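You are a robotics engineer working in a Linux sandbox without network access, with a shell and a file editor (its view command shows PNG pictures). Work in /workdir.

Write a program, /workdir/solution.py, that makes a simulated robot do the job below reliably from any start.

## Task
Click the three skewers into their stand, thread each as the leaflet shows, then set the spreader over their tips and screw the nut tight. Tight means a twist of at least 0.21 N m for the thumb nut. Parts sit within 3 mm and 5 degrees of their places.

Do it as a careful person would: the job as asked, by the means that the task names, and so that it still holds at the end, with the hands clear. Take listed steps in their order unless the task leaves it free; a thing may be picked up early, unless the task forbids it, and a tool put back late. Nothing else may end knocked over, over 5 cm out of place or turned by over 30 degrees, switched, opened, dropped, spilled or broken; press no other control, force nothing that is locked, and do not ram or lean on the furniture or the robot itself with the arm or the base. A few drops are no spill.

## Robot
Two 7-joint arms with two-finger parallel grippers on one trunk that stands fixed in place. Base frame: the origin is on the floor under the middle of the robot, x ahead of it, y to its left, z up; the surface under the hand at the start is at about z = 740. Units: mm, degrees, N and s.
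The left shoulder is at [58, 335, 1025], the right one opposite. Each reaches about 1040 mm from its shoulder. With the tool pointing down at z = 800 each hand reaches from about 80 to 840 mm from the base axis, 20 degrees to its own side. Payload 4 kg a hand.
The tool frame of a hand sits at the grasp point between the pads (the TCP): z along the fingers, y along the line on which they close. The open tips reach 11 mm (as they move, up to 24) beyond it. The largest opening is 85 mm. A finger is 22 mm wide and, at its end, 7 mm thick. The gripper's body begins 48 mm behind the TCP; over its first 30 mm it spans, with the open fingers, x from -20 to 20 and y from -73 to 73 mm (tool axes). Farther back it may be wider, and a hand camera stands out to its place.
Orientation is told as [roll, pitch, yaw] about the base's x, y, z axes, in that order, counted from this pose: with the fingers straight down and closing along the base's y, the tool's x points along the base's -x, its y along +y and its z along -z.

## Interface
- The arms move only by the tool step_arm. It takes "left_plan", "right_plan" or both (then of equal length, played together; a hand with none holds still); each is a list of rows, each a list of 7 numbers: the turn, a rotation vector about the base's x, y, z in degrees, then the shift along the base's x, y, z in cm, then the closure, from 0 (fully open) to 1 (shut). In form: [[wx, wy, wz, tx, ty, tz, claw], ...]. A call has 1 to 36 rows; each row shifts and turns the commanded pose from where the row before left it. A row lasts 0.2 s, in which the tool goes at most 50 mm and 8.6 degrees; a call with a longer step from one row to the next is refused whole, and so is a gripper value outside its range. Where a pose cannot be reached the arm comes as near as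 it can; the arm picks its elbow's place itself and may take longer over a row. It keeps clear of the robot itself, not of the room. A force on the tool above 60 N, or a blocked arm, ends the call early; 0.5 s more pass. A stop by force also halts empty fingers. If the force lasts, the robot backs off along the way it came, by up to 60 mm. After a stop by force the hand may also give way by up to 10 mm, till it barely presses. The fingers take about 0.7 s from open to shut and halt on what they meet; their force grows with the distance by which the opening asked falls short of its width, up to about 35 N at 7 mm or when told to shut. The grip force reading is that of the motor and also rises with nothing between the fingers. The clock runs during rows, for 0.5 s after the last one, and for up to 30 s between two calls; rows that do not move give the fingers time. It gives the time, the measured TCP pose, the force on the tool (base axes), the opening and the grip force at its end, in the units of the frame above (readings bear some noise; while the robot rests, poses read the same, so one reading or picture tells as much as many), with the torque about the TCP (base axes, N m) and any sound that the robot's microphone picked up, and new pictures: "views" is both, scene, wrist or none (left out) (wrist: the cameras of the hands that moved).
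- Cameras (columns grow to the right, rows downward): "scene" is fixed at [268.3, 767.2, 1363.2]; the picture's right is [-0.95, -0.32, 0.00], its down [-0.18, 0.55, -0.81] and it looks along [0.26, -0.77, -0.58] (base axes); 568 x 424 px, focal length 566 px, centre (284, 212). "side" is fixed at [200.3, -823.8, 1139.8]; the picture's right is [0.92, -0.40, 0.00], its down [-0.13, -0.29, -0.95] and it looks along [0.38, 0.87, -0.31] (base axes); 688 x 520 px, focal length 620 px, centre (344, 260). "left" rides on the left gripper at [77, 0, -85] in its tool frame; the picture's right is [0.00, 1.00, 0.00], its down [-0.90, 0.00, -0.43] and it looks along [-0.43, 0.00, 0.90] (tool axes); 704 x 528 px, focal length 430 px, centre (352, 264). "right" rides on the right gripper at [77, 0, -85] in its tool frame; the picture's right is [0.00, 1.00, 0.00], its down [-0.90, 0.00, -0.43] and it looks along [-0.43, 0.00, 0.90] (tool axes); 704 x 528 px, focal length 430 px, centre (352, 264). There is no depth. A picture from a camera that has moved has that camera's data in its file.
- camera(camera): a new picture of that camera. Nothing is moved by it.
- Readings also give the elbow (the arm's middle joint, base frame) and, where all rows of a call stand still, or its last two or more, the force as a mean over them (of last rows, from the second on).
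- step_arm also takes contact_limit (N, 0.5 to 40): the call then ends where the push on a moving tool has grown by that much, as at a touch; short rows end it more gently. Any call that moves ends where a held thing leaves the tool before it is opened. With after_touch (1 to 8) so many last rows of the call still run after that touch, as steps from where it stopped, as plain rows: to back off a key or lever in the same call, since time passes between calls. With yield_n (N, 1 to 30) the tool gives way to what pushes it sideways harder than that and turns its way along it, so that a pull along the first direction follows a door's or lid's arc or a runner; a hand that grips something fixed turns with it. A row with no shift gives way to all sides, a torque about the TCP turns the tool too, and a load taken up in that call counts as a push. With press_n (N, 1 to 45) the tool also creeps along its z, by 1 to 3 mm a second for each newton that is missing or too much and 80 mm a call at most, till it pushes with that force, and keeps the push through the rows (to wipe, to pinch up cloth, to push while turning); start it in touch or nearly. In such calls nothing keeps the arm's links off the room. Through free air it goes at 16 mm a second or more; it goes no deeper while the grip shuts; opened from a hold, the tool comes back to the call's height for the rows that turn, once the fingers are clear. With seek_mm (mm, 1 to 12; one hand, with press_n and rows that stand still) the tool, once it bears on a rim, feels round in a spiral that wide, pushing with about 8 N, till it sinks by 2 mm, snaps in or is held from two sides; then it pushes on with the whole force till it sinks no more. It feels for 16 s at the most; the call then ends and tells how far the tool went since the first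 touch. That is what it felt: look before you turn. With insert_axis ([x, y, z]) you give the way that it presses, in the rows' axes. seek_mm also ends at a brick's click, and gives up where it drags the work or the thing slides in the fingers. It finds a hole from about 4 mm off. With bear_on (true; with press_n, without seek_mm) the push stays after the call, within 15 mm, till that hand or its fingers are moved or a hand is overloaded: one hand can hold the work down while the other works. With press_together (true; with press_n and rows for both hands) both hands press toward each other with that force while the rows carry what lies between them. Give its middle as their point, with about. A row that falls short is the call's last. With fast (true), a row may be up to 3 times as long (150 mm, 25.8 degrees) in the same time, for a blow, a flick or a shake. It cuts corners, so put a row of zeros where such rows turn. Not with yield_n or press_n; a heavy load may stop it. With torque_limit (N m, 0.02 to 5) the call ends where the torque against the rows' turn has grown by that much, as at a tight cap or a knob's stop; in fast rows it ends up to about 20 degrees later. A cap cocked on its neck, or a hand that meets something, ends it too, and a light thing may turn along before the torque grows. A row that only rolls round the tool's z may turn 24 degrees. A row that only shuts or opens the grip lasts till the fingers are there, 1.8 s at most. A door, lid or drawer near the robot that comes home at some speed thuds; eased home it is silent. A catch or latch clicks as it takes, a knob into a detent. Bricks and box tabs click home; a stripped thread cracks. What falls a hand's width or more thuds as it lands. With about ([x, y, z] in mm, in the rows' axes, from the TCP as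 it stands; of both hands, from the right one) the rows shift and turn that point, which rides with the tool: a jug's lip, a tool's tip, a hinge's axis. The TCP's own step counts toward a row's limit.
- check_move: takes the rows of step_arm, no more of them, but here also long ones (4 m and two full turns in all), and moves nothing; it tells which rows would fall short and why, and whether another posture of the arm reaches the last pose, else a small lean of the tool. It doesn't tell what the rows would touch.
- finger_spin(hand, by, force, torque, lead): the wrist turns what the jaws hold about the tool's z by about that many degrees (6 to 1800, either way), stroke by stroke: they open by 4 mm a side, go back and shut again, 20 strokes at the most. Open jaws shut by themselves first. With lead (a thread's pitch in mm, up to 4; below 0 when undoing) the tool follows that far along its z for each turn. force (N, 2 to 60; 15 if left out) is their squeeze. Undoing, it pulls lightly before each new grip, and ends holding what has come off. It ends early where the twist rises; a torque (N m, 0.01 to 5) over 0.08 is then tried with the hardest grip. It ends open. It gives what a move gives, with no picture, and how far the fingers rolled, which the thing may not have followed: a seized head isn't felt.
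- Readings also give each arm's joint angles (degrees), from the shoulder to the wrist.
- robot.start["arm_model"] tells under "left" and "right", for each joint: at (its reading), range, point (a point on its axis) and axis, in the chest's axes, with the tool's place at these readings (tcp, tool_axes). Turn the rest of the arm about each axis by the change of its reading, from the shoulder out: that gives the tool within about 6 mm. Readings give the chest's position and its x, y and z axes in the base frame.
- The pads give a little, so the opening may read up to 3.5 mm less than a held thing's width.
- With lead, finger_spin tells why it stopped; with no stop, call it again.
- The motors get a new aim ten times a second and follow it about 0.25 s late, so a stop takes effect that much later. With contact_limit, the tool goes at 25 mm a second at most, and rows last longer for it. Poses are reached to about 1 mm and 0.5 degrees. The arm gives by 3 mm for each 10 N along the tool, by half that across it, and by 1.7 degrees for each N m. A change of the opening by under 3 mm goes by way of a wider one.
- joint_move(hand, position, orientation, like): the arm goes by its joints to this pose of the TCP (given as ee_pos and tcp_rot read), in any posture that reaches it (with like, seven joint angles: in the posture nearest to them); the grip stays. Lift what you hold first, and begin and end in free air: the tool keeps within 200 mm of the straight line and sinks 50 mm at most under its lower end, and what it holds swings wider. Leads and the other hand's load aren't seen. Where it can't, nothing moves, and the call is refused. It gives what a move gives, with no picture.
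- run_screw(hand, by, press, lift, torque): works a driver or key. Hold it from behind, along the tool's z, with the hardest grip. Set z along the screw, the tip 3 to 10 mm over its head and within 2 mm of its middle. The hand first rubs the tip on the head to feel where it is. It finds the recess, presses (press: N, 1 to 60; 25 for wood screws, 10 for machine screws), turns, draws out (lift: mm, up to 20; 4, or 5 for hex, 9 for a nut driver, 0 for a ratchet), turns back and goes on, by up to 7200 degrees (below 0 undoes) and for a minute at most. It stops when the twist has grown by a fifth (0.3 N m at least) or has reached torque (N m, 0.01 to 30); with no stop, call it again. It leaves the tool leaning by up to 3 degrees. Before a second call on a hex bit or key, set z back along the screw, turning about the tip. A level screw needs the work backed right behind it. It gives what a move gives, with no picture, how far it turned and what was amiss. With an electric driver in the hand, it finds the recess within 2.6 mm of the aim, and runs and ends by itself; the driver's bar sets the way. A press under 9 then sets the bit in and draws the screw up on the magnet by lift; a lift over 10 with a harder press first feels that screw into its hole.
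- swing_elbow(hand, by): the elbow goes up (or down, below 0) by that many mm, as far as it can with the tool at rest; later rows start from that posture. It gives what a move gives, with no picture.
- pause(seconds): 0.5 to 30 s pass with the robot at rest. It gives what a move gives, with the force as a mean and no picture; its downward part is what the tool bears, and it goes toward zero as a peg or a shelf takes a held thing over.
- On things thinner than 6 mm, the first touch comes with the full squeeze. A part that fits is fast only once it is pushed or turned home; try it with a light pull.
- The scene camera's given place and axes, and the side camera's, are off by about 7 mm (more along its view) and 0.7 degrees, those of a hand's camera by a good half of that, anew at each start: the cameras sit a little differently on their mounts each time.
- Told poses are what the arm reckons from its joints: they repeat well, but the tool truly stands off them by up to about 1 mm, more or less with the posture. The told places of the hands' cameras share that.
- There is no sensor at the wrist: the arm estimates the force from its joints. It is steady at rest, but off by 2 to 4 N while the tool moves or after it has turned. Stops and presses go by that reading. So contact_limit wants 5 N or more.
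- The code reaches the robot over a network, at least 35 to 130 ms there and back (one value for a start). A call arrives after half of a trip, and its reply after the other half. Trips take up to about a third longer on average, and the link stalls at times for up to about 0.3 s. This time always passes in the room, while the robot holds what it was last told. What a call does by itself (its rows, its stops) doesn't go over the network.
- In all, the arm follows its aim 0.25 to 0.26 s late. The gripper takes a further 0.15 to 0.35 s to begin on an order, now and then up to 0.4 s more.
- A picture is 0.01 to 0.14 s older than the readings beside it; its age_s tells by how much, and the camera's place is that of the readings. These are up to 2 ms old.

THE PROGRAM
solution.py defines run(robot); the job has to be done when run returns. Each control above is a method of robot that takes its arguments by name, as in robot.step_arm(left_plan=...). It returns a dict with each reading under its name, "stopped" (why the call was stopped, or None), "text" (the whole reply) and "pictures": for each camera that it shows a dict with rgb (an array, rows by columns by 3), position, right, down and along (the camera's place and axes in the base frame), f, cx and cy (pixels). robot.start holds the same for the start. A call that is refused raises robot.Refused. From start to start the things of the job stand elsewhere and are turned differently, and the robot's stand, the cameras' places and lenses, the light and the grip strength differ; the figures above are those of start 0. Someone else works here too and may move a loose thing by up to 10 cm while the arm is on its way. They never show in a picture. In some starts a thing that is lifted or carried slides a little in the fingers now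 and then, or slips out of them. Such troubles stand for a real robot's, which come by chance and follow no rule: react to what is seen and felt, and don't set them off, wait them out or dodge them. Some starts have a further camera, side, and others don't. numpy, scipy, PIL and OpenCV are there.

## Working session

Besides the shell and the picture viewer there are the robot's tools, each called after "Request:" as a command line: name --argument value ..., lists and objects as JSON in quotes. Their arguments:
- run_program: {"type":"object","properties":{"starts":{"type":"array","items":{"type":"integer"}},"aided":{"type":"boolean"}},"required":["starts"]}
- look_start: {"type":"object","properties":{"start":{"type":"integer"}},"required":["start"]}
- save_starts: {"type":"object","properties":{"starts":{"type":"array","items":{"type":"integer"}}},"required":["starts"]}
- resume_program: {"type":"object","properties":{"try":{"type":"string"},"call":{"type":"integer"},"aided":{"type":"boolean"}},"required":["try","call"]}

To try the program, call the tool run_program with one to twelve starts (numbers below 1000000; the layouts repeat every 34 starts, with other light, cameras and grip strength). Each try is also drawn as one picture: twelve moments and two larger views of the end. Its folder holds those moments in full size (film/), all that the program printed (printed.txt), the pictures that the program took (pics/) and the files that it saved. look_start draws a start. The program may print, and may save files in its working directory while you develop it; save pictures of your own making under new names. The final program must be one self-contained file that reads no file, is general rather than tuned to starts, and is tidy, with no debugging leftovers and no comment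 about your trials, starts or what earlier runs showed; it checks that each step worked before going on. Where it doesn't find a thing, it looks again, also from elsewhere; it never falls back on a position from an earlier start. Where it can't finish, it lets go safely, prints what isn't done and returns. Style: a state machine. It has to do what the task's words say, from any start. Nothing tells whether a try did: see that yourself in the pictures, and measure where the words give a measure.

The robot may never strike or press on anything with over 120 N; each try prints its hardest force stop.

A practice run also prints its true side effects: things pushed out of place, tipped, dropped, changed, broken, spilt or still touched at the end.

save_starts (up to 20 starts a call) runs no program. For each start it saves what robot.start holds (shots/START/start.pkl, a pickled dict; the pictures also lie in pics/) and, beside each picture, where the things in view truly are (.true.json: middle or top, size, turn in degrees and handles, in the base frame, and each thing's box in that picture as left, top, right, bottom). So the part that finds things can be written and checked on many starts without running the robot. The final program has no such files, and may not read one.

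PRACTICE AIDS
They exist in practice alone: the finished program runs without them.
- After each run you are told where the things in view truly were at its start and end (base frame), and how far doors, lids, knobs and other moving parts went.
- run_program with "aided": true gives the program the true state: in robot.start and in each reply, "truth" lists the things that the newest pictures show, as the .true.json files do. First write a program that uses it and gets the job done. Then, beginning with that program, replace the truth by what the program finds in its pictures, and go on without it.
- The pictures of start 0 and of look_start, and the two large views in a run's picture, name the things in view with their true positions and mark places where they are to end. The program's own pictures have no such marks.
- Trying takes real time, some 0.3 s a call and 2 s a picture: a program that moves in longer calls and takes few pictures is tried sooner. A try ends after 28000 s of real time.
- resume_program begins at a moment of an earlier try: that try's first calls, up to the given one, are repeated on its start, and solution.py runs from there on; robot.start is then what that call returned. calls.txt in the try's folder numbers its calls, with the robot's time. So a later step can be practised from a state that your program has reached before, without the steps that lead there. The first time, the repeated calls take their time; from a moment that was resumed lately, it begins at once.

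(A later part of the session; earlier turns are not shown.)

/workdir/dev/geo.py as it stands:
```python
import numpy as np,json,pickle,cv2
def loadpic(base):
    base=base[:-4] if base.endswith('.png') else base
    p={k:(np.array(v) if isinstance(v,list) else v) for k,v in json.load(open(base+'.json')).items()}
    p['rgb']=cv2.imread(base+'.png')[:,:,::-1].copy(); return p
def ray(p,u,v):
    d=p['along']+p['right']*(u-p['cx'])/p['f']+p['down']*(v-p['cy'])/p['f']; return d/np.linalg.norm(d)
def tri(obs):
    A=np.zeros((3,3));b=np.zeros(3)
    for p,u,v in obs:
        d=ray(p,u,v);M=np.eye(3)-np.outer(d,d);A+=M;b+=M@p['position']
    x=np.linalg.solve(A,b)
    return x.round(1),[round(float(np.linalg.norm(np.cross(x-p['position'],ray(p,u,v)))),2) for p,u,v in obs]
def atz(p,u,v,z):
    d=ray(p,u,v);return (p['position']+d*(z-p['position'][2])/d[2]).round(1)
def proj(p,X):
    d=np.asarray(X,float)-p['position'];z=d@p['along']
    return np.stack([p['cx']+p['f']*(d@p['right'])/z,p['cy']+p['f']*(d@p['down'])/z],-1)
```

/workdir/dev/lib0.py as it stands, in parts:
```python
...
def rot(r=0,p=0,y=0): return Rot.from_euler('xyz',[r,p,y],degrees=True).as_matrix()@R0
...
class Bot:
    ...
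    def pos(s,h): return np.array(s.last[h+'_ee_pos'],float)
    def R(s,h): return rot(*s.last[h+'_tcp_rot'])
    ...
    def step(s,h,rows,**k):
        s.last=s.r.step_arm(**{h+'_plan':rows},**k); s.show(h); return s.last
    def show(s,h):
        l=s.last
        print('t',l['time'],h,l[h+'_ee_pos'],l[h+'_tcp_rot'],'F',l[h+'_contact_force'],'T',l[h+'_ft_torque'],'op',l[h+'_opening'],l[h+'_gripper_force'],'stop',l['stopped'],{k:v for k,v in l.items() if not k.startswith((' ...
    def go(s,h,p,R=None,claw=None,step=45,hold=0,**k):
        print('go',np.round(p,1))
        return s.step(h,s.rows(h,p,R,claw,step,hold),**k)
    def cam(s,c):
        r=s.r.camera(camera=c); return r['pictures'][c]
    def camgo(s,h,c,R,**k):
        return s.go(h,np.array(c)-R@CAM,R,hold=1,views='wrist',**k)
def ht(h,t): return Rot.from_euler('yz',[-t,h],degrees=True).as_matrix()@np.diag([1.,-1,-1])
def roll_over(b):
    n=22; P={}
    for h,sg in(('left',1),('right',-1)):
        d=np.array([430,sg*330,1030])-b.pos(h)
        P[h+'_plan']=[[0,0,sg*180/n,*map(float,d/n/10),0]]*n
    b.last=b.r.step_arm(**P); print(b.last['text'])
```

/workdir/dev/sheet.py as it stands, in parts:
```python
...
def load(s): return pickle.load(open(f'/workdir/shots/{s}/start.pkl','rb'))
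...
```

View /workdir/view/a.png

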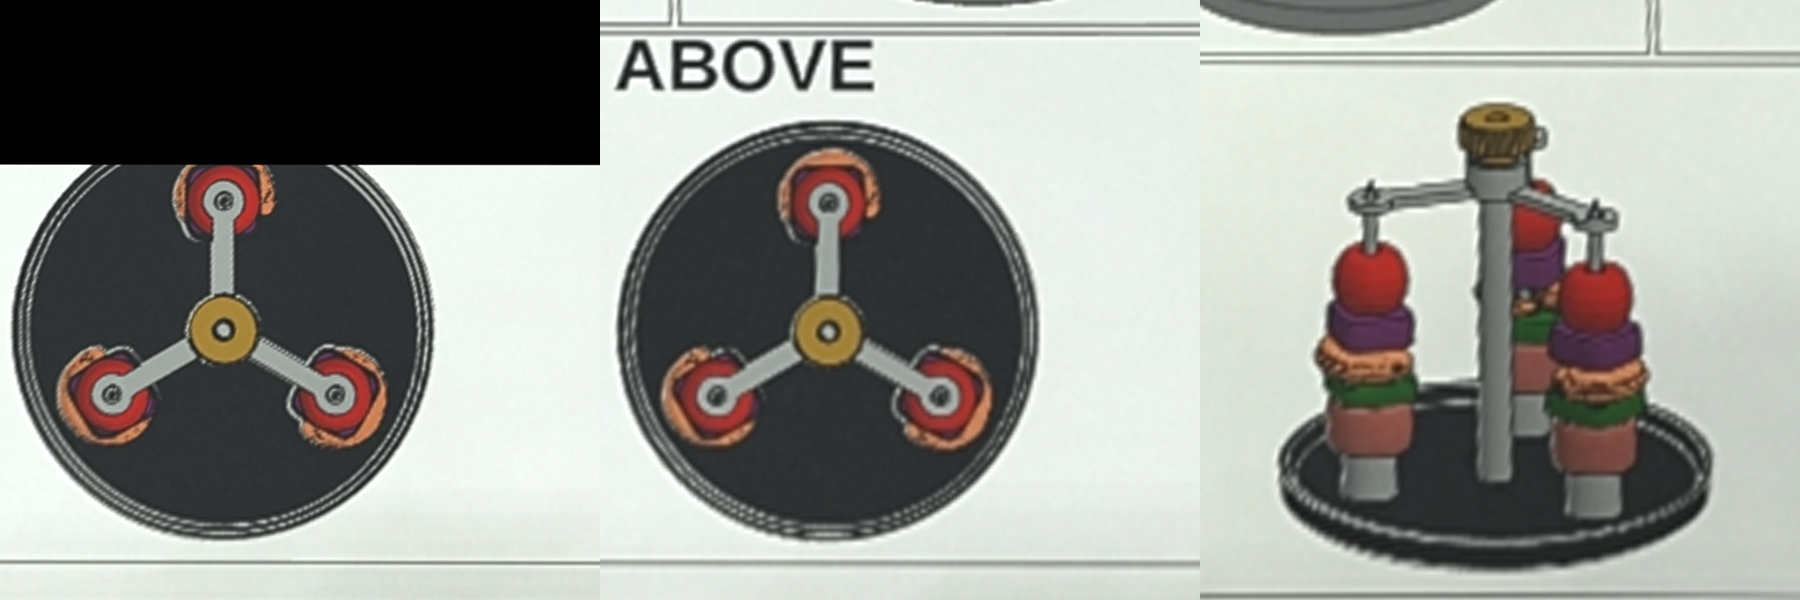

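View /workdir/view/b.png

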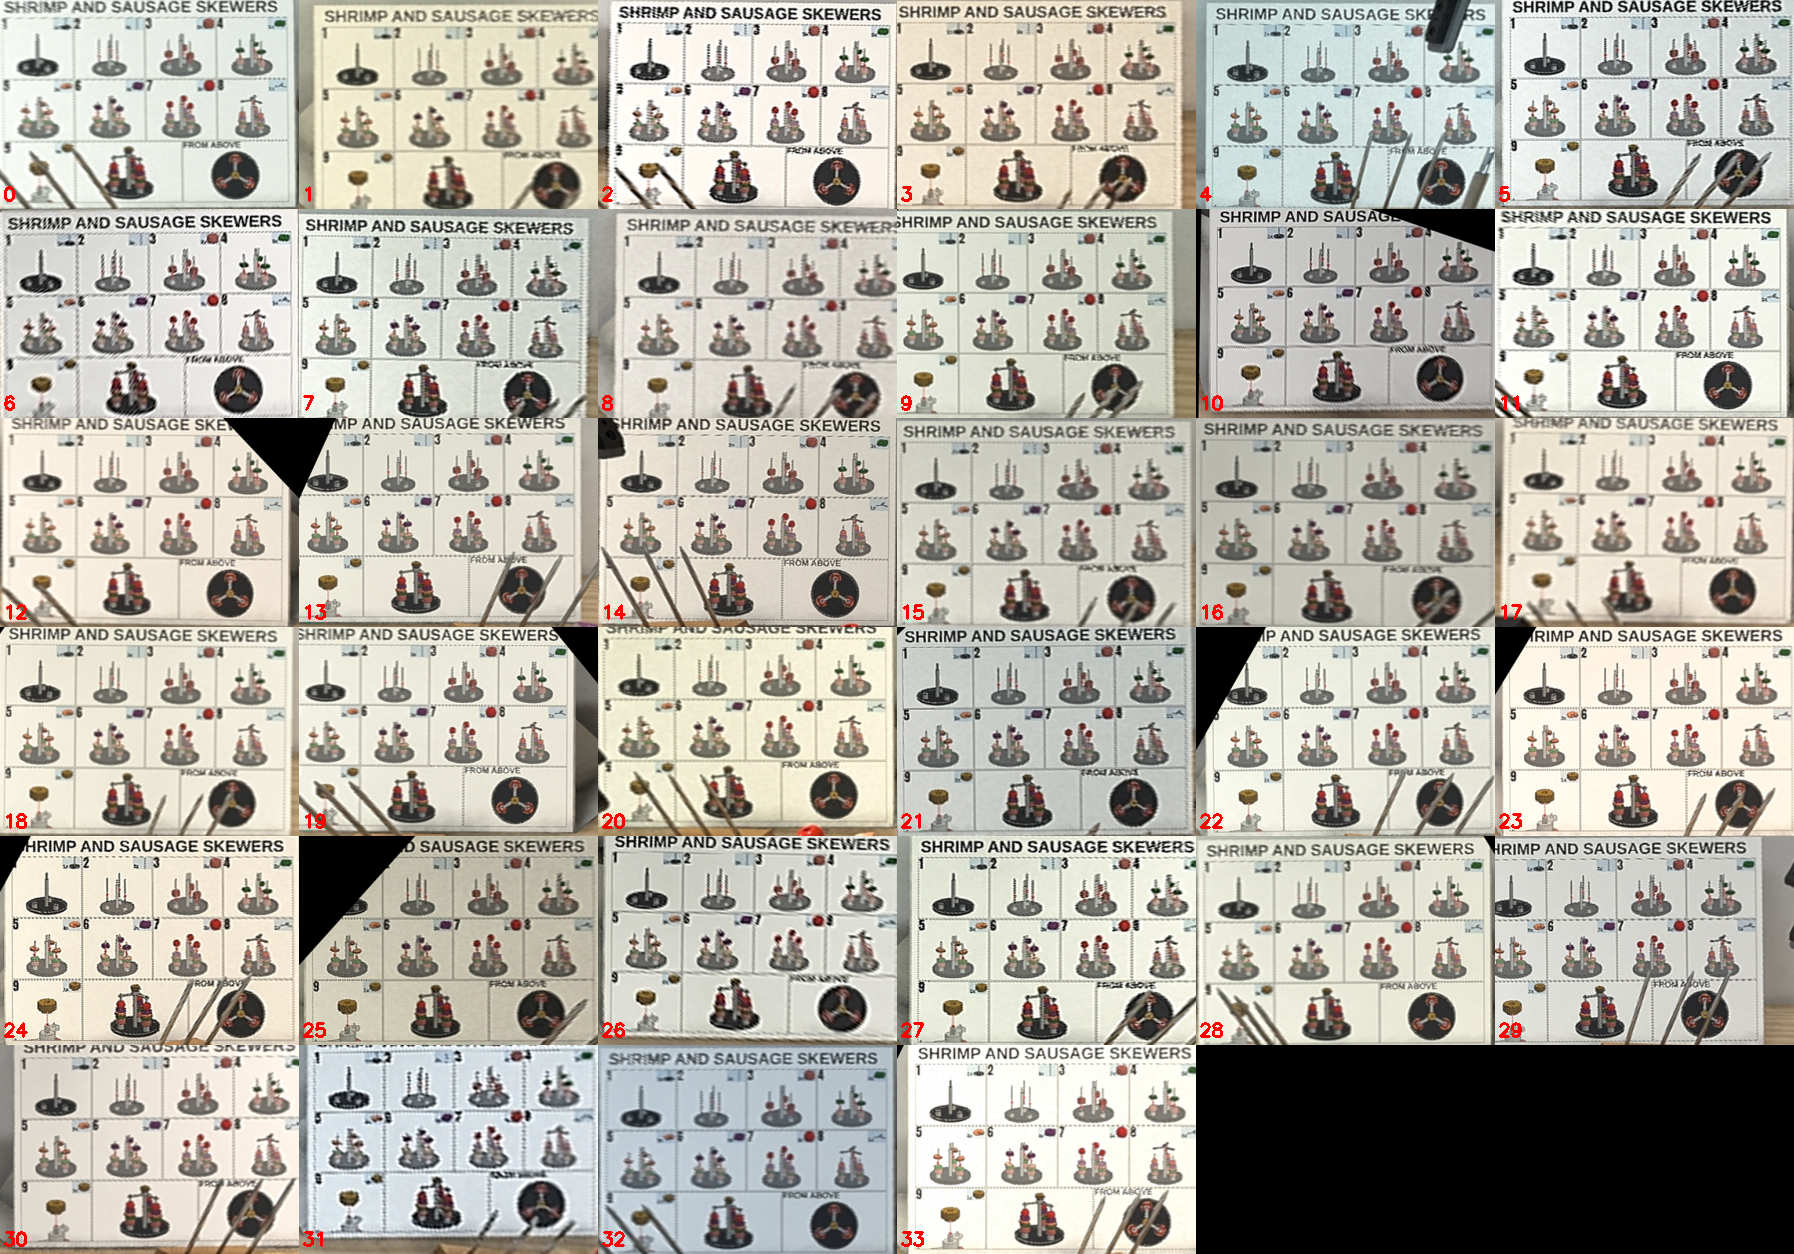

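```bash
cd /workdir/dev; cat > ba.py <<'E'
from geo import *
import glob,itertools,sys
from scipy.optimize import least_squares
from scipy.spatial.transform import Rotation as Rot
def axes(p): return np.stack([p['right'],p['down'],p['along']],1)
def ortho(M):
    u,_,v=np.linalg.svd(M);return u@v
def feats(p):
    g=cv2.cvtColor(p['rgb'],cv2.COLOR_RGB2GRAY)
    m=np.full(g.shape,255,np.uint8);m[310:,:220]=0;m[310:,480:]=0
    k,d=cv2.SIFT_create(1500,contrastThreshold=0.02,enable_precise_upscale=True).detectAndCompute(g,m)
    return np.array([x.pt for x in k]),d
def pairs(pics):
    F=[feats(p) for p in pics];out=[]
    for i,j in itertools.combinations(range(len(pics)),2):
        m=cv2.BFMatcher().knnMatch(F[i][1],F[j][1],k=2)
        for a,b in m:
            if a.distance<0.7*b.distance: out.append((i,j,*F[i][0][a.queryIdx],*F[j][0][a.trainIdx]))
    return np.array(out)
def resid(x,pics,M,arm,intr=None,per=None):
    A=np.array([ortho(axes(p)) for p in pics]);C=np.array([p['position'] for p in pics])
    X=x.reshape(-1,6)[arm]
    C=C+np.einsum('nij,nj->ni',A,X[:,:3]);A=A@Rot.from_rotvec(X[:,3:],degrees=True).as_matrix()
    if per is not None:
        C=C+per[:,:3];A=Rot.from_rotvec(per[:,3:],degrees=True).as_matrix()@A
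    df,k1,dx,dy=intr if intr is not None else (0,0,0,0)
    def rays(i,uv):
        n=(uv-[351.5+dx,263.5+dy])/(429.9+df);n=n*(1+k1*(n**2).sum(1,keepdims=True))
        d=np.einsum('nij,nj->ni',A[i],np.c_[n,np.ones(len(n))]);return d/np.linalg.norm(d,axis=1,keepdims=True)
    i,j=M[:,0].astype(int),M[:,1].astype(int)
    a,b=rays(i,M[:,2:4]),rays(j,M[:,4:6]);t=C[j]-C[i]
    n=np.cross(a,b);nn=np.linalg.norm(n,axis=1)+1e-9
    sa=(np.cross(t,b)*n).sum(1)/nn**2;sb=(np.cross(t,a)*n).sum(1)/nn**2
    return (t*n).sum(1)/nn/np.hypot(sa,sb)*430,sa,sb
if __name__=='__main__':
    fs=[f for f in sorted(glob.glob('../runs/004_start0/pics/*t.png')) if int(f.split('/')[-1][:3])<=40]+sorted(glob.glob('../runs/003_start0/pics/*t.png'))[2:-1]
    pics=[loadpic(f) for f in fs];arm=np.array([int('right' in f) for f in fs])
    M=pairs(pics)
    r,sa,sb=resid(np.zeros(12),pics,M,arm)
    base=np.array([np.linalg.norm(pics[int(m[0])]['position']-pics[int(m[1])]['position']) for m in M])
    M=M[(abs(r)<12)&(sa>80)&(sb>80)&(sa<900)&(base>30)];print(len(M))
    np.set_printoptions(precision=3,suppress=True,linewidth=150)
    s=least_squares(lambda x:resid(x,pics,M,arm)[0],np.zeros(12),loss='cauchy',f_scale=.5);print(s.x.reshape(2,6),np.median(abs(s.fun)))
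    s=least_squares(lambda x:resid(x[:12],pics,M,arm,x[12:])[0],np.r_[s.x,0,0,0,0],loss='cauchy',f_scale=.5);print(s.x[:12].reshape(2,6),s.x[12:],np.median(abs(s.fun)))
    n=len(pics);w=np.tile([1/.4]*3+[1/.05]*3,n)*.3
    def rob(r): return np.sign(r)*.3*np.sqrt(np.log1p((r/.3)**2))
    s=least_squares(lambda x:np.r_[rob(resid(x[:12],pics,M,arm,x[12:16],x[16:].reshape(-1,6))[0]),x[16:]*w],np.r_[s.x,np.zeros(6*n)],max_nfev=25);print(s.x[:12].reshape(2,6),s.x[12:16],np.median(abs(s.fun[:len(M)])))
    per=s.x[16:].reshape(-1,6)
    for a in(0,1): print(per[arm==a].mean(0),per[arm==a].std(0))
    pickle.dump((fs,s.x),open('ba0.pkl','wb'))
E
time python3 ba.py
```

```text
16749
[[-2.638 -1.393  7.831 -0.23   0.208 -0.368]
 [ 2.743  1.387 -0.082 -0.096 -0.168 -0.051]] 0.3077187160227201
[[-2.745 -1.193  7.838 -0.308  0.122 -0.367]
 [ 2.454  1.579 -0.167 -0.173 -0.212 -0.053]] [-0.226 -0.002 -0.819  0.895] 0.295201493328032
[[-1.742 -1.327  7.144 -0.25   0.098 -0.332]
 [ 1.908  1.457 -1.084 -0.103 -0.039 -0.081]] [ 1.05  -0.001 -0.086  0.128] 0.16704567378195043
[ 0.069  0.033  0.005  0.007 -0.001  0.006] [0.289 0.246 0.232 0.026 0.028 0.019]
[-0.044 -0.021 -0.003 -0.004 -0.006  0.001] [0.178 0.159 0.228 0.025 0.026 0.029]
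real	0m40.758s
user	0m52.342s
sys	0m0.986s
```

```bash
cd /workdir/dev; cat >> geo.py <<'E'
from scipy.spatial.transform import Rotation as Rot
def corrected(p,x,per=None):
    u,_,v=np.linalg.svd(np.stack([p['right'],p['down'],p['along']],1));A=u@v
    q=dict(p);q['position']=p['position']+A@x[:3];A=A@Rot.from_rotvec(x[3:6],degrees=True).as_matrix()
    if per is not None: q['position']=q['position']+per[:3];A=Rot.from_rotvec(per[3:],degrees=True).as_matrix()@A
    q['right'],q['down'],q['along']=A.T;q['cx']-=.5;q['cy']-=.5;return q
def crop(p,u0,v0,w,h,k,grid=20):
    im=cv2.resize(p['rgb'][v0:v0+h,u0:u0+w,::-1],None,fx=k,fy=k,interpolation=cv2.INTER_CUBIC)
    if grid:
        for u in range(-(-u0//grid)*grid,u0+w,grid):
            x=int((u-u0+.5)*k);cv2.line(im,(x,0),(x,8),(255,255,0));cv2.putText(im,str(u),(x-12,20),0,.4,(255,255,0))
        for v in range(-(-v0//grid)*grid,v0+h,grid):
            y=int((v-v0+.5)*k);cv2.line(im,(0,y),(8,y),(255,255,0));cv2.putText(im,str(v),(10,y+4),0,.4,(255,255,0))
    return im
E
python3 -c "
from geo import *
from lib0 import rot
import pickle
for s in (0,1,2,3):
  d=pickle.load(open(f'../shots/{s}/start.pkl','rb'))
  for h in('left','right'):
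    p=d['pictures'][h];R=rot(*d[h+'_tcp_rot']);print((R.T@(p['position']-d[h+'_ee_pos'])).round(2),np.degrees(np.arcsin((R.T@p['along'])[0])).round(3))
ims=[]
for s,h in((0,'right'),(5,'left'),(12,'right')):
    p=loadpic(f'../shots/{s}/pics/000_{h}');p['rgb']=(255*(p['rgb']/255)**.6).astype(np.uint8)
    ims.append(crop(p,0,318,210,210,3))
cv2.imwrite('../view/a.png',np.hstack(ims))
ims=[]
for s in range(34):
  for h in('left','right'):
    p=loadpic(f'../shots/{s}/pics/000_{h}');im=cv2.resize(p['rgb'][:,:,::-1],None,fx=.3,fy=.3,interpolation=cv2.INTER_AREA);cv2.putText(im,str(s),(3,14),0,.5,(0,0,255),1);ims.append(im)
ims+=[ims[0]*0]*4
cv2.imwrite('../view/b.png',np.vstack([np.hstack(ims[i:i+8]) for i in range(0,72,8)]))
"
```

```text
[ 77.3   -0.27 -84.6 ] -25.461
[ 76.9   0.2 -84.2] -25.442
[ 77.05   0.6  -84.63] -25.488
[ 76.75  -0.35 -84.63] -25.437
[ 76.6  -0.2 -84.2] -25.525
[ 7.44e+01  3.00e-02 -7.90e+01] -25.518
[ 77.3  -0.1 -84.5] -25.531
[ 76.7   0.1 -84.3] -25.461
```

View /workdir/view/a.png

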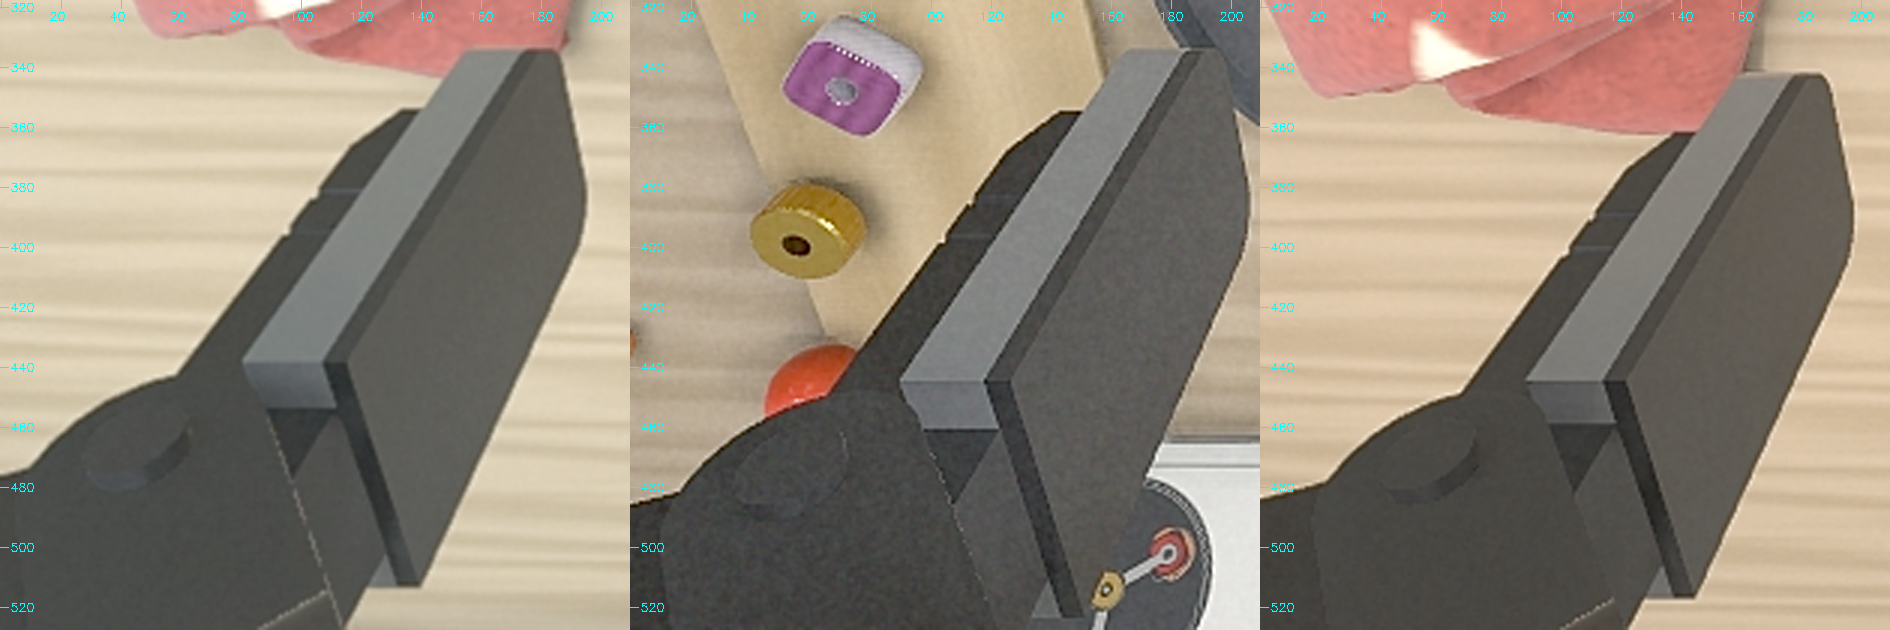

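View /workdir/view/b.png

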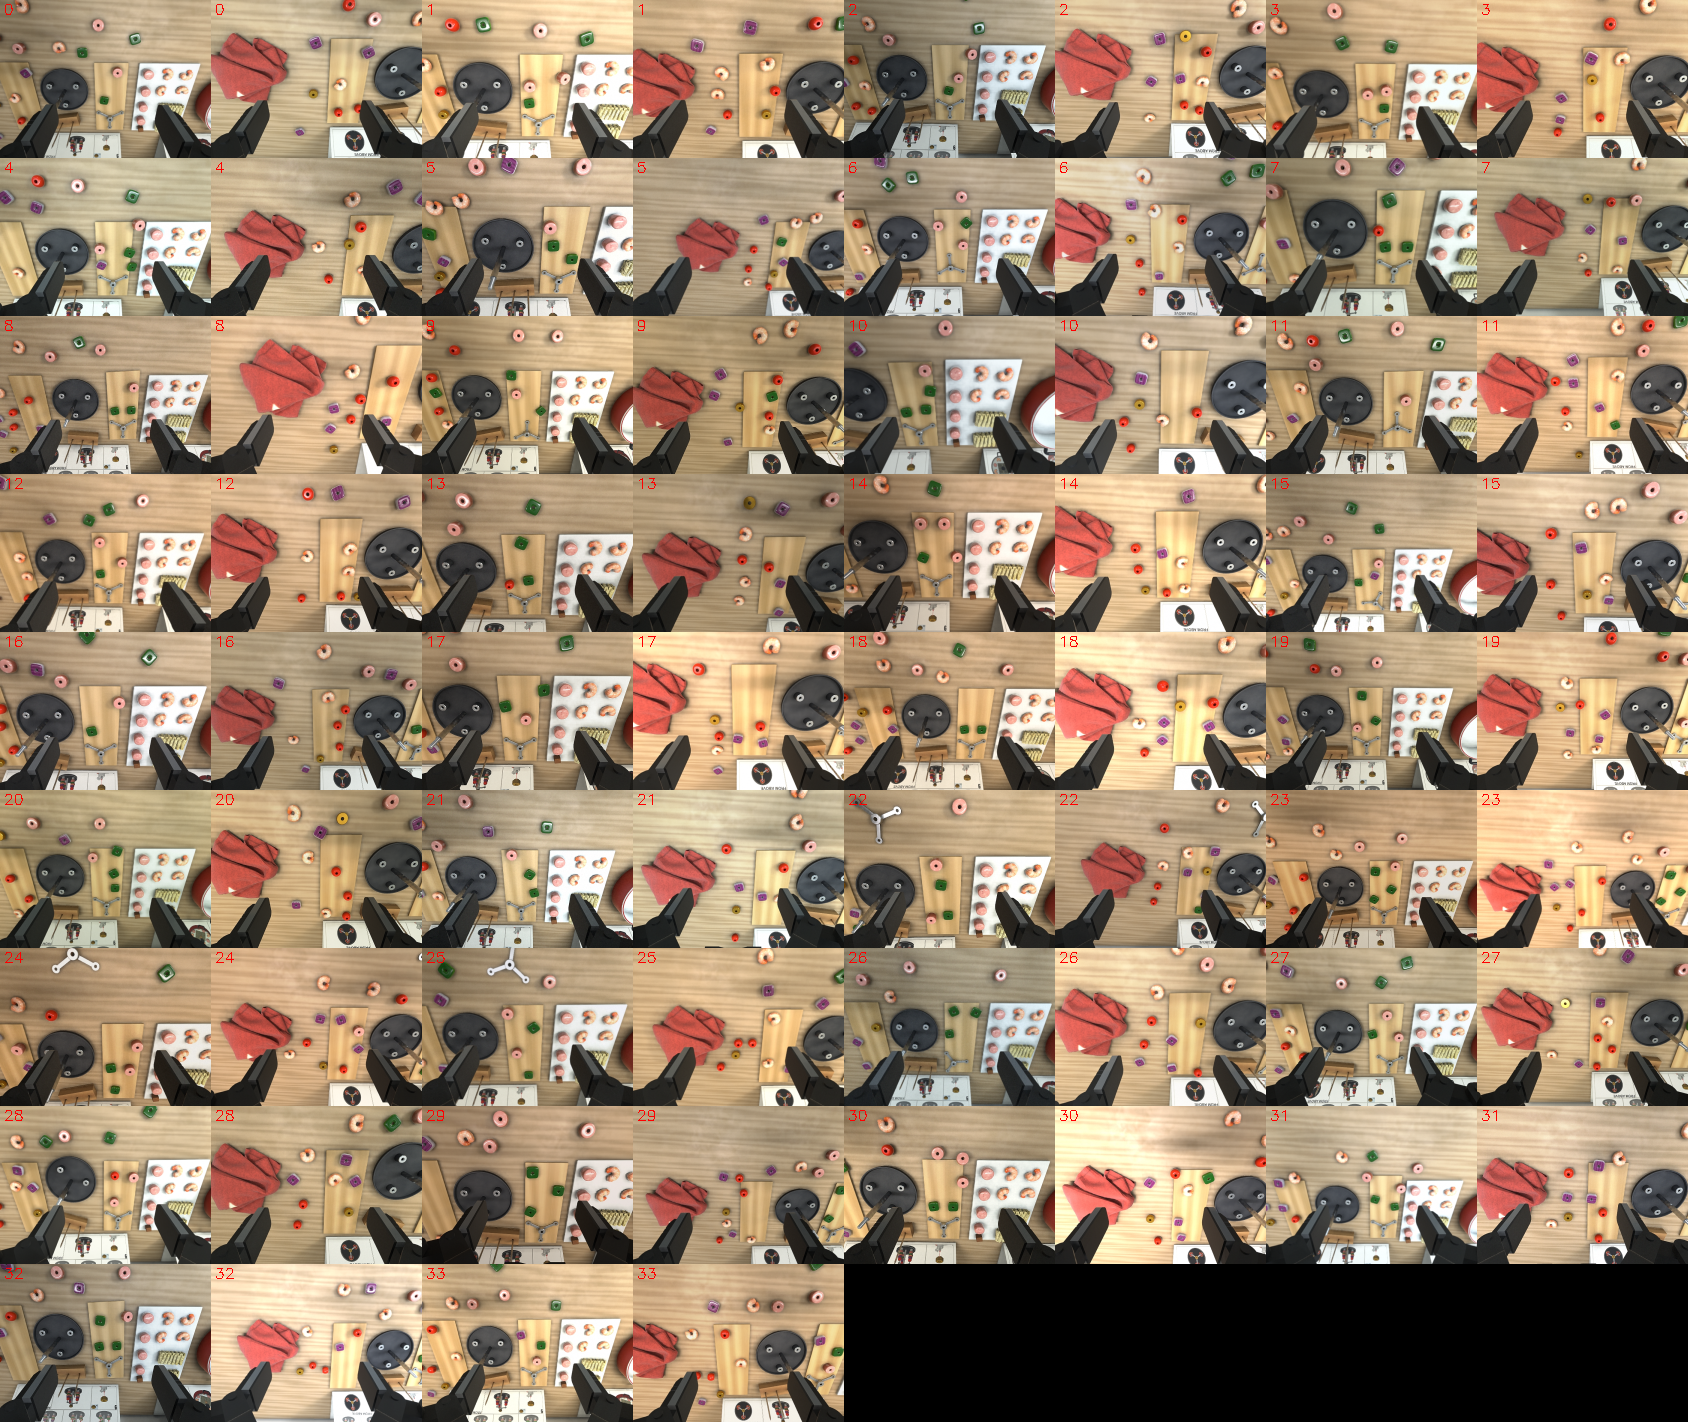

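```bash
cd /workdir/dev; cat > meas.py <<'E'
from geo import *
from scipy.ndimage import map_coordinates
from scipy.optimize import minimize
fs,x=pickle.load(open('ba0.pkl','rb'))
PI={f.split('/')[2][:3]+'_'+f.split('/')[-1][:5]:corrected(loadpic(f),x[6:12] if 'right' in f else x[:6],x[16+6*i:22+6*i]) for i,f in enumerate(fs)}
for p in PI.values(): p['f']+=x[12]
def plane(p,o,a,b,w,h,k,grid=10):
    A,B=np.meshgrid(np.arange(-w,w,1/k),np.arange(h,-h,-1/k))
    X=np.array(o,float)+A[...,None]*a+B[...,None]*b;uv=proj(p,X).astype(np.float32)
    im=cv2.remap(p['rgb'][:,:,::-1],uv[...,0],uv[...,1],cv2.INTER_CUBIC)
    if grid:
      for i in range(-(w//grid)*grid,w,grid):
        for j in range(-(h//grid)*grid,h+1,grid): cv2.circle(im,(int((i+w)*k),int((h-j)*k)),2 if i==j==0 else 1,(255,255,0),-1)
    return im
def top(p,o,w,k,grid=10): return plane(p,o,np.array([0,-1,0]),np.array([1,0,0]),w,w,k,grid)
def circ(names,c,r,dz=8,dr=1.5,rad=2):
    a=np.linspace(0,2*np.pi,60,endpoint=False);u=np.stack([np.cos(a),np.sin(a),0*a],1)
    G={n:[cv2.GaussianBlur(PI[n]['rgb'][...,i].astype(np.float32),(0,0),.7) for i in range(3)] for n in names}
    def sc(v,e=.35):
        s=0
        for n in names:
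            A=proj(PI[n],v[:3]+u*(v[3]-e));B=proj(PI[n],v[:3]+u*(v[3]+e))
            d=np.array([map_coordinates(g,A.T[::-1],order=1,mode='nearest')-map_coordinates(g,B.T[::-1],order=1,mode='nearest') for g in G[n]])
            s+=np.mean(np.sqrt(np.linalg.norm(d,axis=0)))
        return -s
    rs=np.random.RandomState(0);V=np.r_[c,r]+rs.uniform(-1,1,(500,4))*[rad,rad,dz,dr];V=sorted(V,key=lambda v:sc(v,.7))[:4]
    b=min((minimize(sc,v,method='Nelder-Mead',options=dict(initial_simplex=v+np.r_[np.zeros((1,4)),np.eye(4)*.5])) for v in V),key=lambda s:s.fun);return b.x.round(2)
if __name__=='__main__':
    S=['003_008_r','003_010_r','003_022_l','004_027_r','004_033_r','004_022_r','004_030_r','004_013_l','004_006_l']
    for y in(2.4,97.6):
        print('socket top',circ(S,[553.5,y,764],9,dr=1),'cham',circ(S,[553.5,y,764],4,dr=.6),'hole',circ(S[:2]+S[3:4]+S[5:6]+S[8:],[553.5,y,762],2.6,dr=.4))
    print('rim',circ(S,[581,50,750],85,dz=4,dr=1),circ(S,[581,50,750],81.5,dz=4,dr=1))
    print('post top',circ(['003_008_r','003_010_r','004_027_r','004_022_r','004_010_l'],[581,50,895],3.5,dz=2,dr=.6),'shoulder',circ(['003_008_r','003_010_r','004_027_r','004_022_r','004_033_r','004_010_l'],[581,50,866],6,dz=5,dr=.6))
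    S=['003_018_l','004_018_l','004_019_l','004_029_r','004_033_r','004_027_r']
    c=atz(PI['004_018_l'],353,415,760);print(c)
    h=circ(S,c,11,dz=5);print('hub',h,circ(S,c,4.3,dz=5,dr=.7))
    for uv in((355,268),(214,496),(490,499)):
        c=atz(PI['004_018_l'],*uv,749);o=circ(S,c,8,dz=3);print('ring',o,circ(S,c,3.3,dz=3,dr=.7),np.linalg.norm(o[:2]-h[:2]))
    S=['003_014_r','004_036_r','004_037_r','004_022_r','003_000_r' if '003_000_r' in PI else '004_000_r']
    c=atz(PI['004_022_r'],422,172,755);print('nut',circ(S,c,14,dz=5),circ(S,c,4,dz=5,dr=.7))
    A,B,C=PI['004_029_r'],PI['004_022_r'],PI['003_002_r']
    for a,b,c in [((259,251),(35,42),(401,104)),((364,277),(105,35),(294,112)),((459,296),(163,26),(208,127)),((292,301),(119,101),(383,12)),((356,311),(163,95),(316,24)),((415,324),(206,88),(251,35))]:
        print(tri([(A,*a),(B,*b),(C,*c)]))
    Y=np.array([0,-1,0]);Z=np.array([0,0,1])
    ims=[plane(PI['003_022_l'],[581,50,820],Y,Z,20,80,6),plane(PI['003_020_l'],[722,20,820],Y,Z,75,80,6),plane(PI['004_037_r'],[646,-222,750],Y,Z,25,80,6),plane(PI['003_022_l'],[712,215,750],Y,Z,25,80,6)]
    cv2.imwrite('../view/a.png',np.hstack(ims))
E
time python3 meas.py
```

```text
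socket top [554.74   5.   767.02   9.62] cham [554.83   4.95 768.06   4.02] hole [554.81   5.02 768.56   3.95]
socket top [554.82  95.38 766.7    9.62] cham [554.9   95.21 767.89   3.96] hole [554.89  94.98 768.44   3.91]
rim [580.79  50.02 753.72  84.98] [580.79  49.97 753.93  81.84]
post top [580.89  50.17 895.43   3.13] shoulder [580.8   50.15 868.09   6.6 ]
[705.5 214.9 760. ]
hub [705.56 214.84 761.1   11.04] [705.53 214.85 761.14   4.25]
ring [757.5  214.85 749.9    8.48] [757.46 214.87 750.06   3.39] 51.94000096264926
ring [679.49 259.85 750.11   8.54] [679.54 259.82 750.14   3.37] 52.01485364778025
ring [679.54 169.79 750.2    8.55] [679.55 169.84 750.28   3.37] 52.024445215686825
nut [ 646.07 -220.75  756.28   13.63] [ 646.12 -220.78  756.56    4.19]
(array([715.1,  74.2, 872.4]), [0.26, 0.86, 0.98])
(array([720.1,  25. , 871.4]), [0.6, 0.45, 0.61])
(array([726.3, -16.9, 872.8]), [0.63, 0.81, 1.21])
(array([710.4,  70.5, 767.8]), [0.21, 0.49, 0.28])
(array([717.8,  28.4, 766.2]), [1.47, 0.89, 0.6])
(array([723.4, -12.9, 767.9]), [0.37, 0.22, 0.17])
real	0m13.848s
user	0m13.594s
sys	0m0.431s
```

View /workdir/view/a.png

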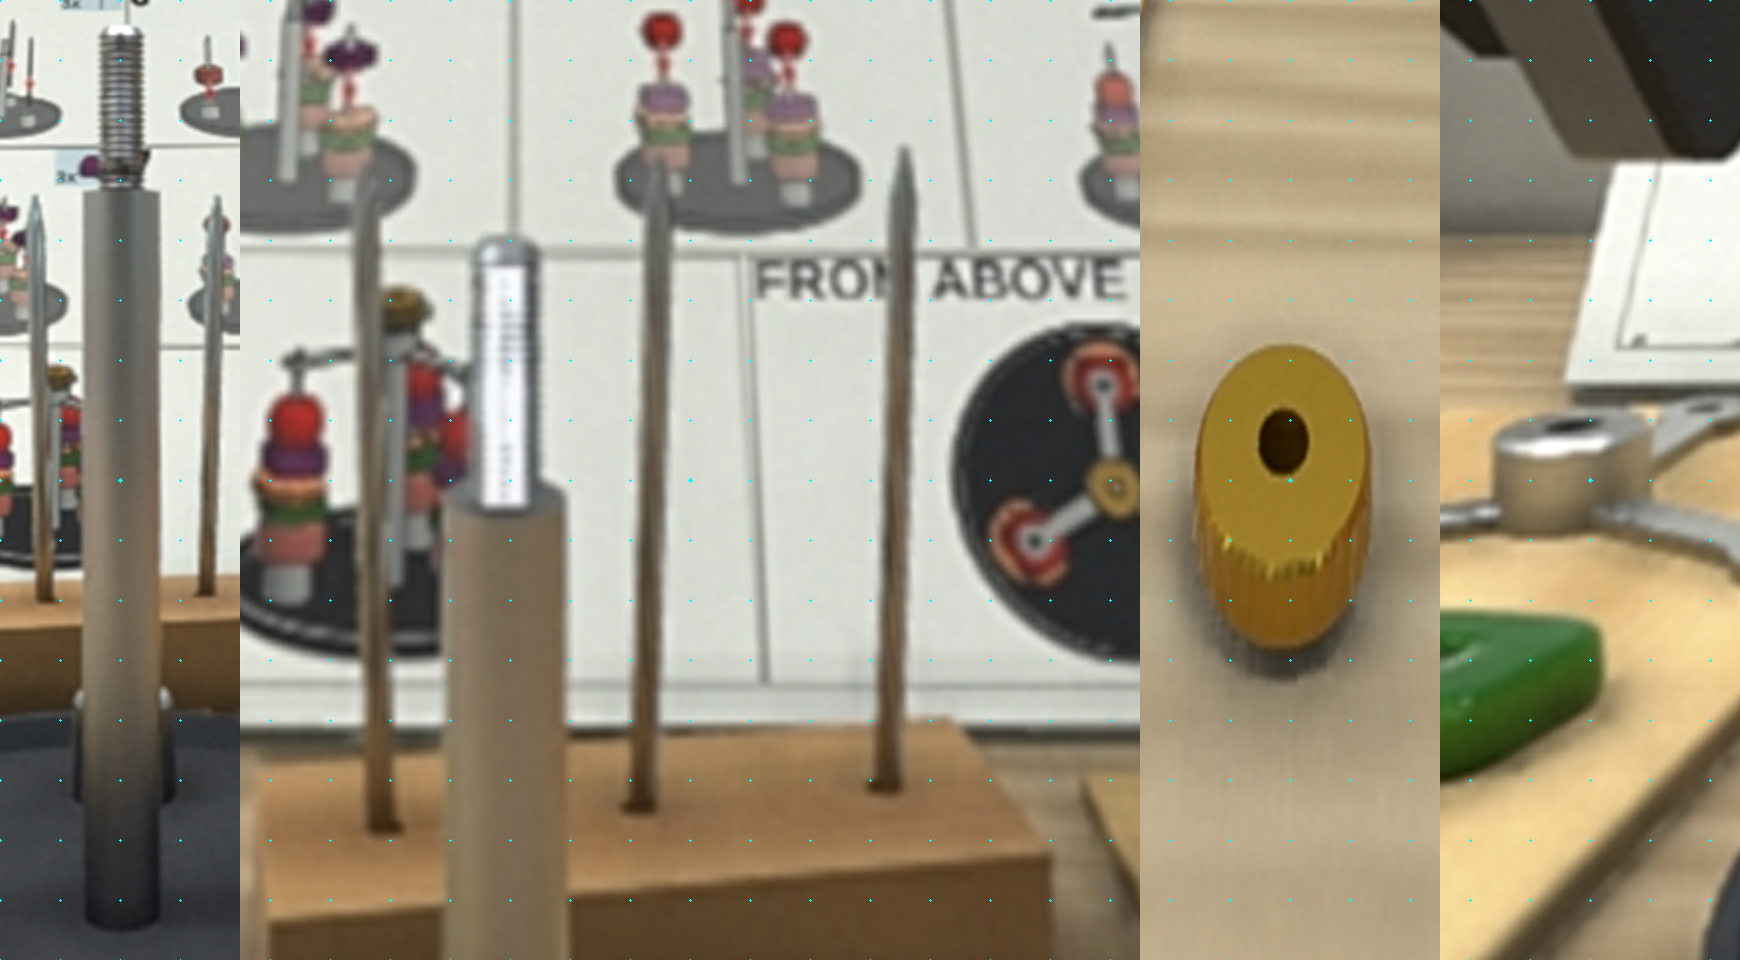

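```bash
cd /workdir/dev; python3 - <<'E'
s=open('lib0.py').read()
s=s.replace("{k:v for k,v in l.items() if not k.startswith(('left','right','chest')) and k not in('time','text','pictures','stopped','truth')}","{k:v for k,v in l.items() if not k.startswith(('left_','right_','chest')) and 'joints allow' not in k and k not in('time','text','pictures','stopped','truth')}")
open('lib0.py','w').write(s)
E
cat > e3.py <<'E'
def align(a,b):
    return Rot.align_vectors([b],[a])[0].as_matrix()
def run(robot):
    b=Bot(robot); t0=time.time(); Z=np.array([0,0,1.])
    roll_over(b)
    S=[np.array(v) for v in([632.9,50.1,768],[554.85,95.15,768],[554.85,5.05,768])]
    K=[((710.9,70.9,768),(715.1,74.2,872.4)),((717.2,28.4,768),(720.1,25,871.4)),((723.6,-13.3,768),(726.3,-16.9,872.8))]
    h='left'
    for i,((lo,hi),s) in enumerate(zip(K,S)):
        lo,hi=np.array(lo),np.array(hi);a=(hi-lo)/np.linalg.norm(hi-lo)
        g=hi-a*32
        R=align(Z,a)@ht(-15,25); p=g-5*R[:,2]
        b.go(h,p+a*110,R,claw=.55)
        b.go(h,p,R,step=25,hold=1)
        b.go(h,p,R,hold=1,views='wrist')
        b.go(h,p,R,claw=1,hold=4,views='wrist')
        b.go(h,p+a*40,R,step=10)
        b.go(h,p+a*(80 if i==0 else 170),R)
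        R=ht([-60,-30,0][i],25); p=s+Z*96-5*R[:,2]
        b.go(h,p+Z*(50 if i==0 else 150),R)
        b.go(h,p+Z*10,R,hold=1)
        b.go(h,p+Z*10,R,hold=1,views='wrist')
        if i==0:
            b.camgo('right',[630,-130,860],ht(90,75))
        if i<2:
          F0=np.array(b.last[h+'_contact_force'])
          for k in range(22):
            r=b.step(h,[[0,0,0,0,0,-.2,1],[0,0,0,0,0,0,1],[0,0,0,0,0,0,1]])
            if np.linalg.norm(np.array(r[h+'_contact_force'])-F0)>30: break
        else:
            b.step(h,[[0,0,0,0,0,-.3,1]]*16,contact_limit=25)
        b.cam('right')
        b.step(h,[[0,0,0,0,0,.3,1]])
        b.go(h,b.pos(h),claw=.6,hold=3)
        b.go(h,b.pos(h)+Z*100,views='wrist')
        if i==0: b.go('right',[600,-200,900],ht(80,75))
    print('real',time.time()-t0)
    b.go('right',[450,-330,1000],ht(0,25))
E
cat lib0.py e3.py > ../solution.py
```

```text
(no output)
```

Request:
run_program --starts '[0]'

```text
start 0: the program ran to its end; ended at 129 s after 88 calls; force stops 0; side effects: none; picture: runs/005_start0/film.png
truly, at the start (base frame, mm): skewer stand middle [581.0, 50.0, 817.0], turned -90.0 degrees; sausage round middle [362.0, 175.0, 750.0], turned 7.0 degrees; sausage round middle [429.0, -69.0, 750.0], turned -59.0 degrees; sausage round middle [504.0, 235.0, 756.0], turned -27.0 degrees; green pepper square middle [443.0, 122.0, 745.0], turned -179.0 degrees; green pepper square middle [621.0, 192.0, 751.0], turned 79.0 degrees; green pepper square middle [400.0, 285.0, 745.0], turned 18.0 degrees; curled shrimp middle [313.0, -33.0, 747.0], turned -19.0 degrees; curled shrimp middle [613.0, -137.0, 753.0], turned -61.0 degrees; curled shrimp middle [427.0, 52.0, 747.0], turned 80.0 degrees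; red onion square middle [817.0, -274.0, 746.0], turned 115.0 degrees; red onion square middle [487.0, -213.0, 746.0], turned 22.0 degrees; red onion square middle [511.0, -69.0, 752.0], turned 30.0 degrees; cherry tomato middle [715.0, -137.0, 758.0], turned 69.0 degrees; cherry tomato middle [397.0, -134.0, 752.0], turned 64.0 degrees; cherry tomato middle [699.0, -71.0, 758.0], turned -81.0 degrees
truly, at the end (base frame, mm): skewer stand middle [574.0, 46.0, 817.0], turned -90.0 degrees; sausage round middle [362.0, 175.0, 750.0], turned 7.0 degrees; sausage round middle [429.0, -69.0, 750.0], turned -59.0 degrees; sausage round middle [504.0, 235.0, 756.0], turned -27.0 degrees; green pepper square middle [443.0, 122.0, 745.0], turned -179.0 degrees; green pepper square middle [621.0, 192.0, 751.0], turned 79.0 degrees; green pepper square middle [400.0, 285.0, 745.0], turned 18.0 degrees; curled shrimp middle [313.0, -33.0, 747.0], turned -19.0 degrees; curled shrimp middle [618.0, -136.0, 753.0], turned -62.0 degrees; curled shrimp middle [427.0, 52.0, 747.0], turned 80.0 degrees; red onion square middle [817.0, -274.0, 746.0], turned 115.0 degrees; red onion square middle [487.0, -213.0, 746.0], turned 22.0 degrees; red onion square middle [517.0, -66.0, 752.0], turned 29.0 degrees; cherry tomato middle [720.0, -138.0, 758.0], turned 68.0 degrees; cherry tomato middle [397.0, -134.0, 752.0], turned 64.0 degrees; cherry tomato middle [705.0, -72.0, 758.0], turned -82.0 degrees
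 0.08] op 34.0 0.2 stop None {}
go [557.4  94.  942.5]
t 102.3 left [548.3, 98.7, 924.2] [0.0, 23.9, 150.2] F [0.7, -5.9, -3.6] T [0.48, -0.52, 0.05] op 34.0 0.0 stop None {}
go [726.4 -19.2 955.3]
t 104.8 left [725.9, -18.1, 955.4] [-1.8, 23.0, 164.3] F [1.2, -6.1, -5.1] T [0.64, -0.51, 0.11] op 38.0 0.1 stop None {}
go [723.6 -15.4 845.4]
t 107.3 left [723.7, -16.4, 845.2] [-1.4, 23.1, 164.5] F [1.8, -5.2, -3.3] T [0.48, -0.31, 0.13] op 38.0 0.0 stop None {}
go [723.6 -15.4 845.4]
t 108.3 left [723.6, -15.2, 845.2] [-1.4, 23.1, 164.5] F [2.1, -5.2, -4.4] T [0.41, -0.28, -0.05] op 38.0 0.1 stop None {}
go [723.6 -15.4 845.4]
t 109.9 left [723.6, -15.4, 845.3] [-1.8, 22.8, 164.3] F [1.6, -4.9, -5.0] T [0.43, -0.36, -0.19] op 4.8 31.9 stop None {}
go [724.6 -16.8 885.4]
t 111.5 left [724.0, -17.3, 885.6] [-1.8, 22.8, 164.3] F [2.5, -5.5, -5.3] T [0.38, -0.19, 0.02] op 4.8 31.8 stop None {}
go [ 727.9  -21.2 1015.3]
t 112.7 left [728.3, -20.9, 1015.3] [-1.4, 23.0, 164.4] F [1.1, -6.3, -7.0] T [0.67, -0.67, 0.15] op 4.8 31.8 stop None {}
go [ 552.7    5.  1018.5]
t 114.9 left [554.3, 5.5, 1018.6] [-0.2, 25.4, 179.8] F [1.3, -6.3, -4.1] T [0.64, -0.29, 0.12] op 4.8 31.3 stop None {}
go [552.7   5.  878.5]
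t 117.2 left [552.2, 4.6, 878.9] [0.0, 24.9, 179.8] F [2.0, -6.8, -5.5] T [0.59, -0.39, 0.11] op 4.8 32.2 stop None {}
go [552.7   5.  878.5]
t 118.2 left [551.8, 5.4, 877.8] [0.0, 24.9, -179.6] F [1.9, -6.6, -4.5] T [0.65, -0.33, 0.08] op 4.8 31.6 stop None {}
t 121.0 left [555.8, 4.6, 867.3] [0.1, 25.6, -179.4] F [-2.0, 0.5, 1.0] T [-0.06, -0.25, 0.1] op 4.8 31.6 stop stopped in row 11 (left hand): the force on the tool changed by as much as was asked; the commanded pose now lies on the row's line, as far along as the tool got {'stopped in row 11 (left hand)': "the force on the tool changed by as much as was asked; the commanded pose now lies on the row's line, as far along as the tool got"}
t 121.8 left [555.5, 5.0, 870.6] [0.1, 25.7, -179.4] F [-1.4, 0.5, -1.2] T [-0.12, -0.31, -0.03] op 4.8 31.6 stop None {}
go [555.5   5.  870.6]
t 123.8 left [555.6, 4.9, 870.6] [0.1, 25.7, -179.4] F [-1.5, 1.0, -0.8] T [-0.23, -0.3, -0.04] op 34.0 0.0 stop None {}
go [555.6   4.9 970.6]
t 125.0 left [554.9, 4.7, 970.4] [0.2, 25.7, -179.4] F [-0.7, -0.1, -1.5] T [0.0, -0.1, 0.03] op 34.0 0.0 stop None {}
real 308.4487488269806
go [ 450 -330 1000]
t 129.2 right [449.9, -331.1, 999.4] [0.1, 25.1, -179.7] F [-5.9, 4.9, 1.0] T [-0.55, -1.42, -0.25] op 85.2 0.1 stop None {}
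```

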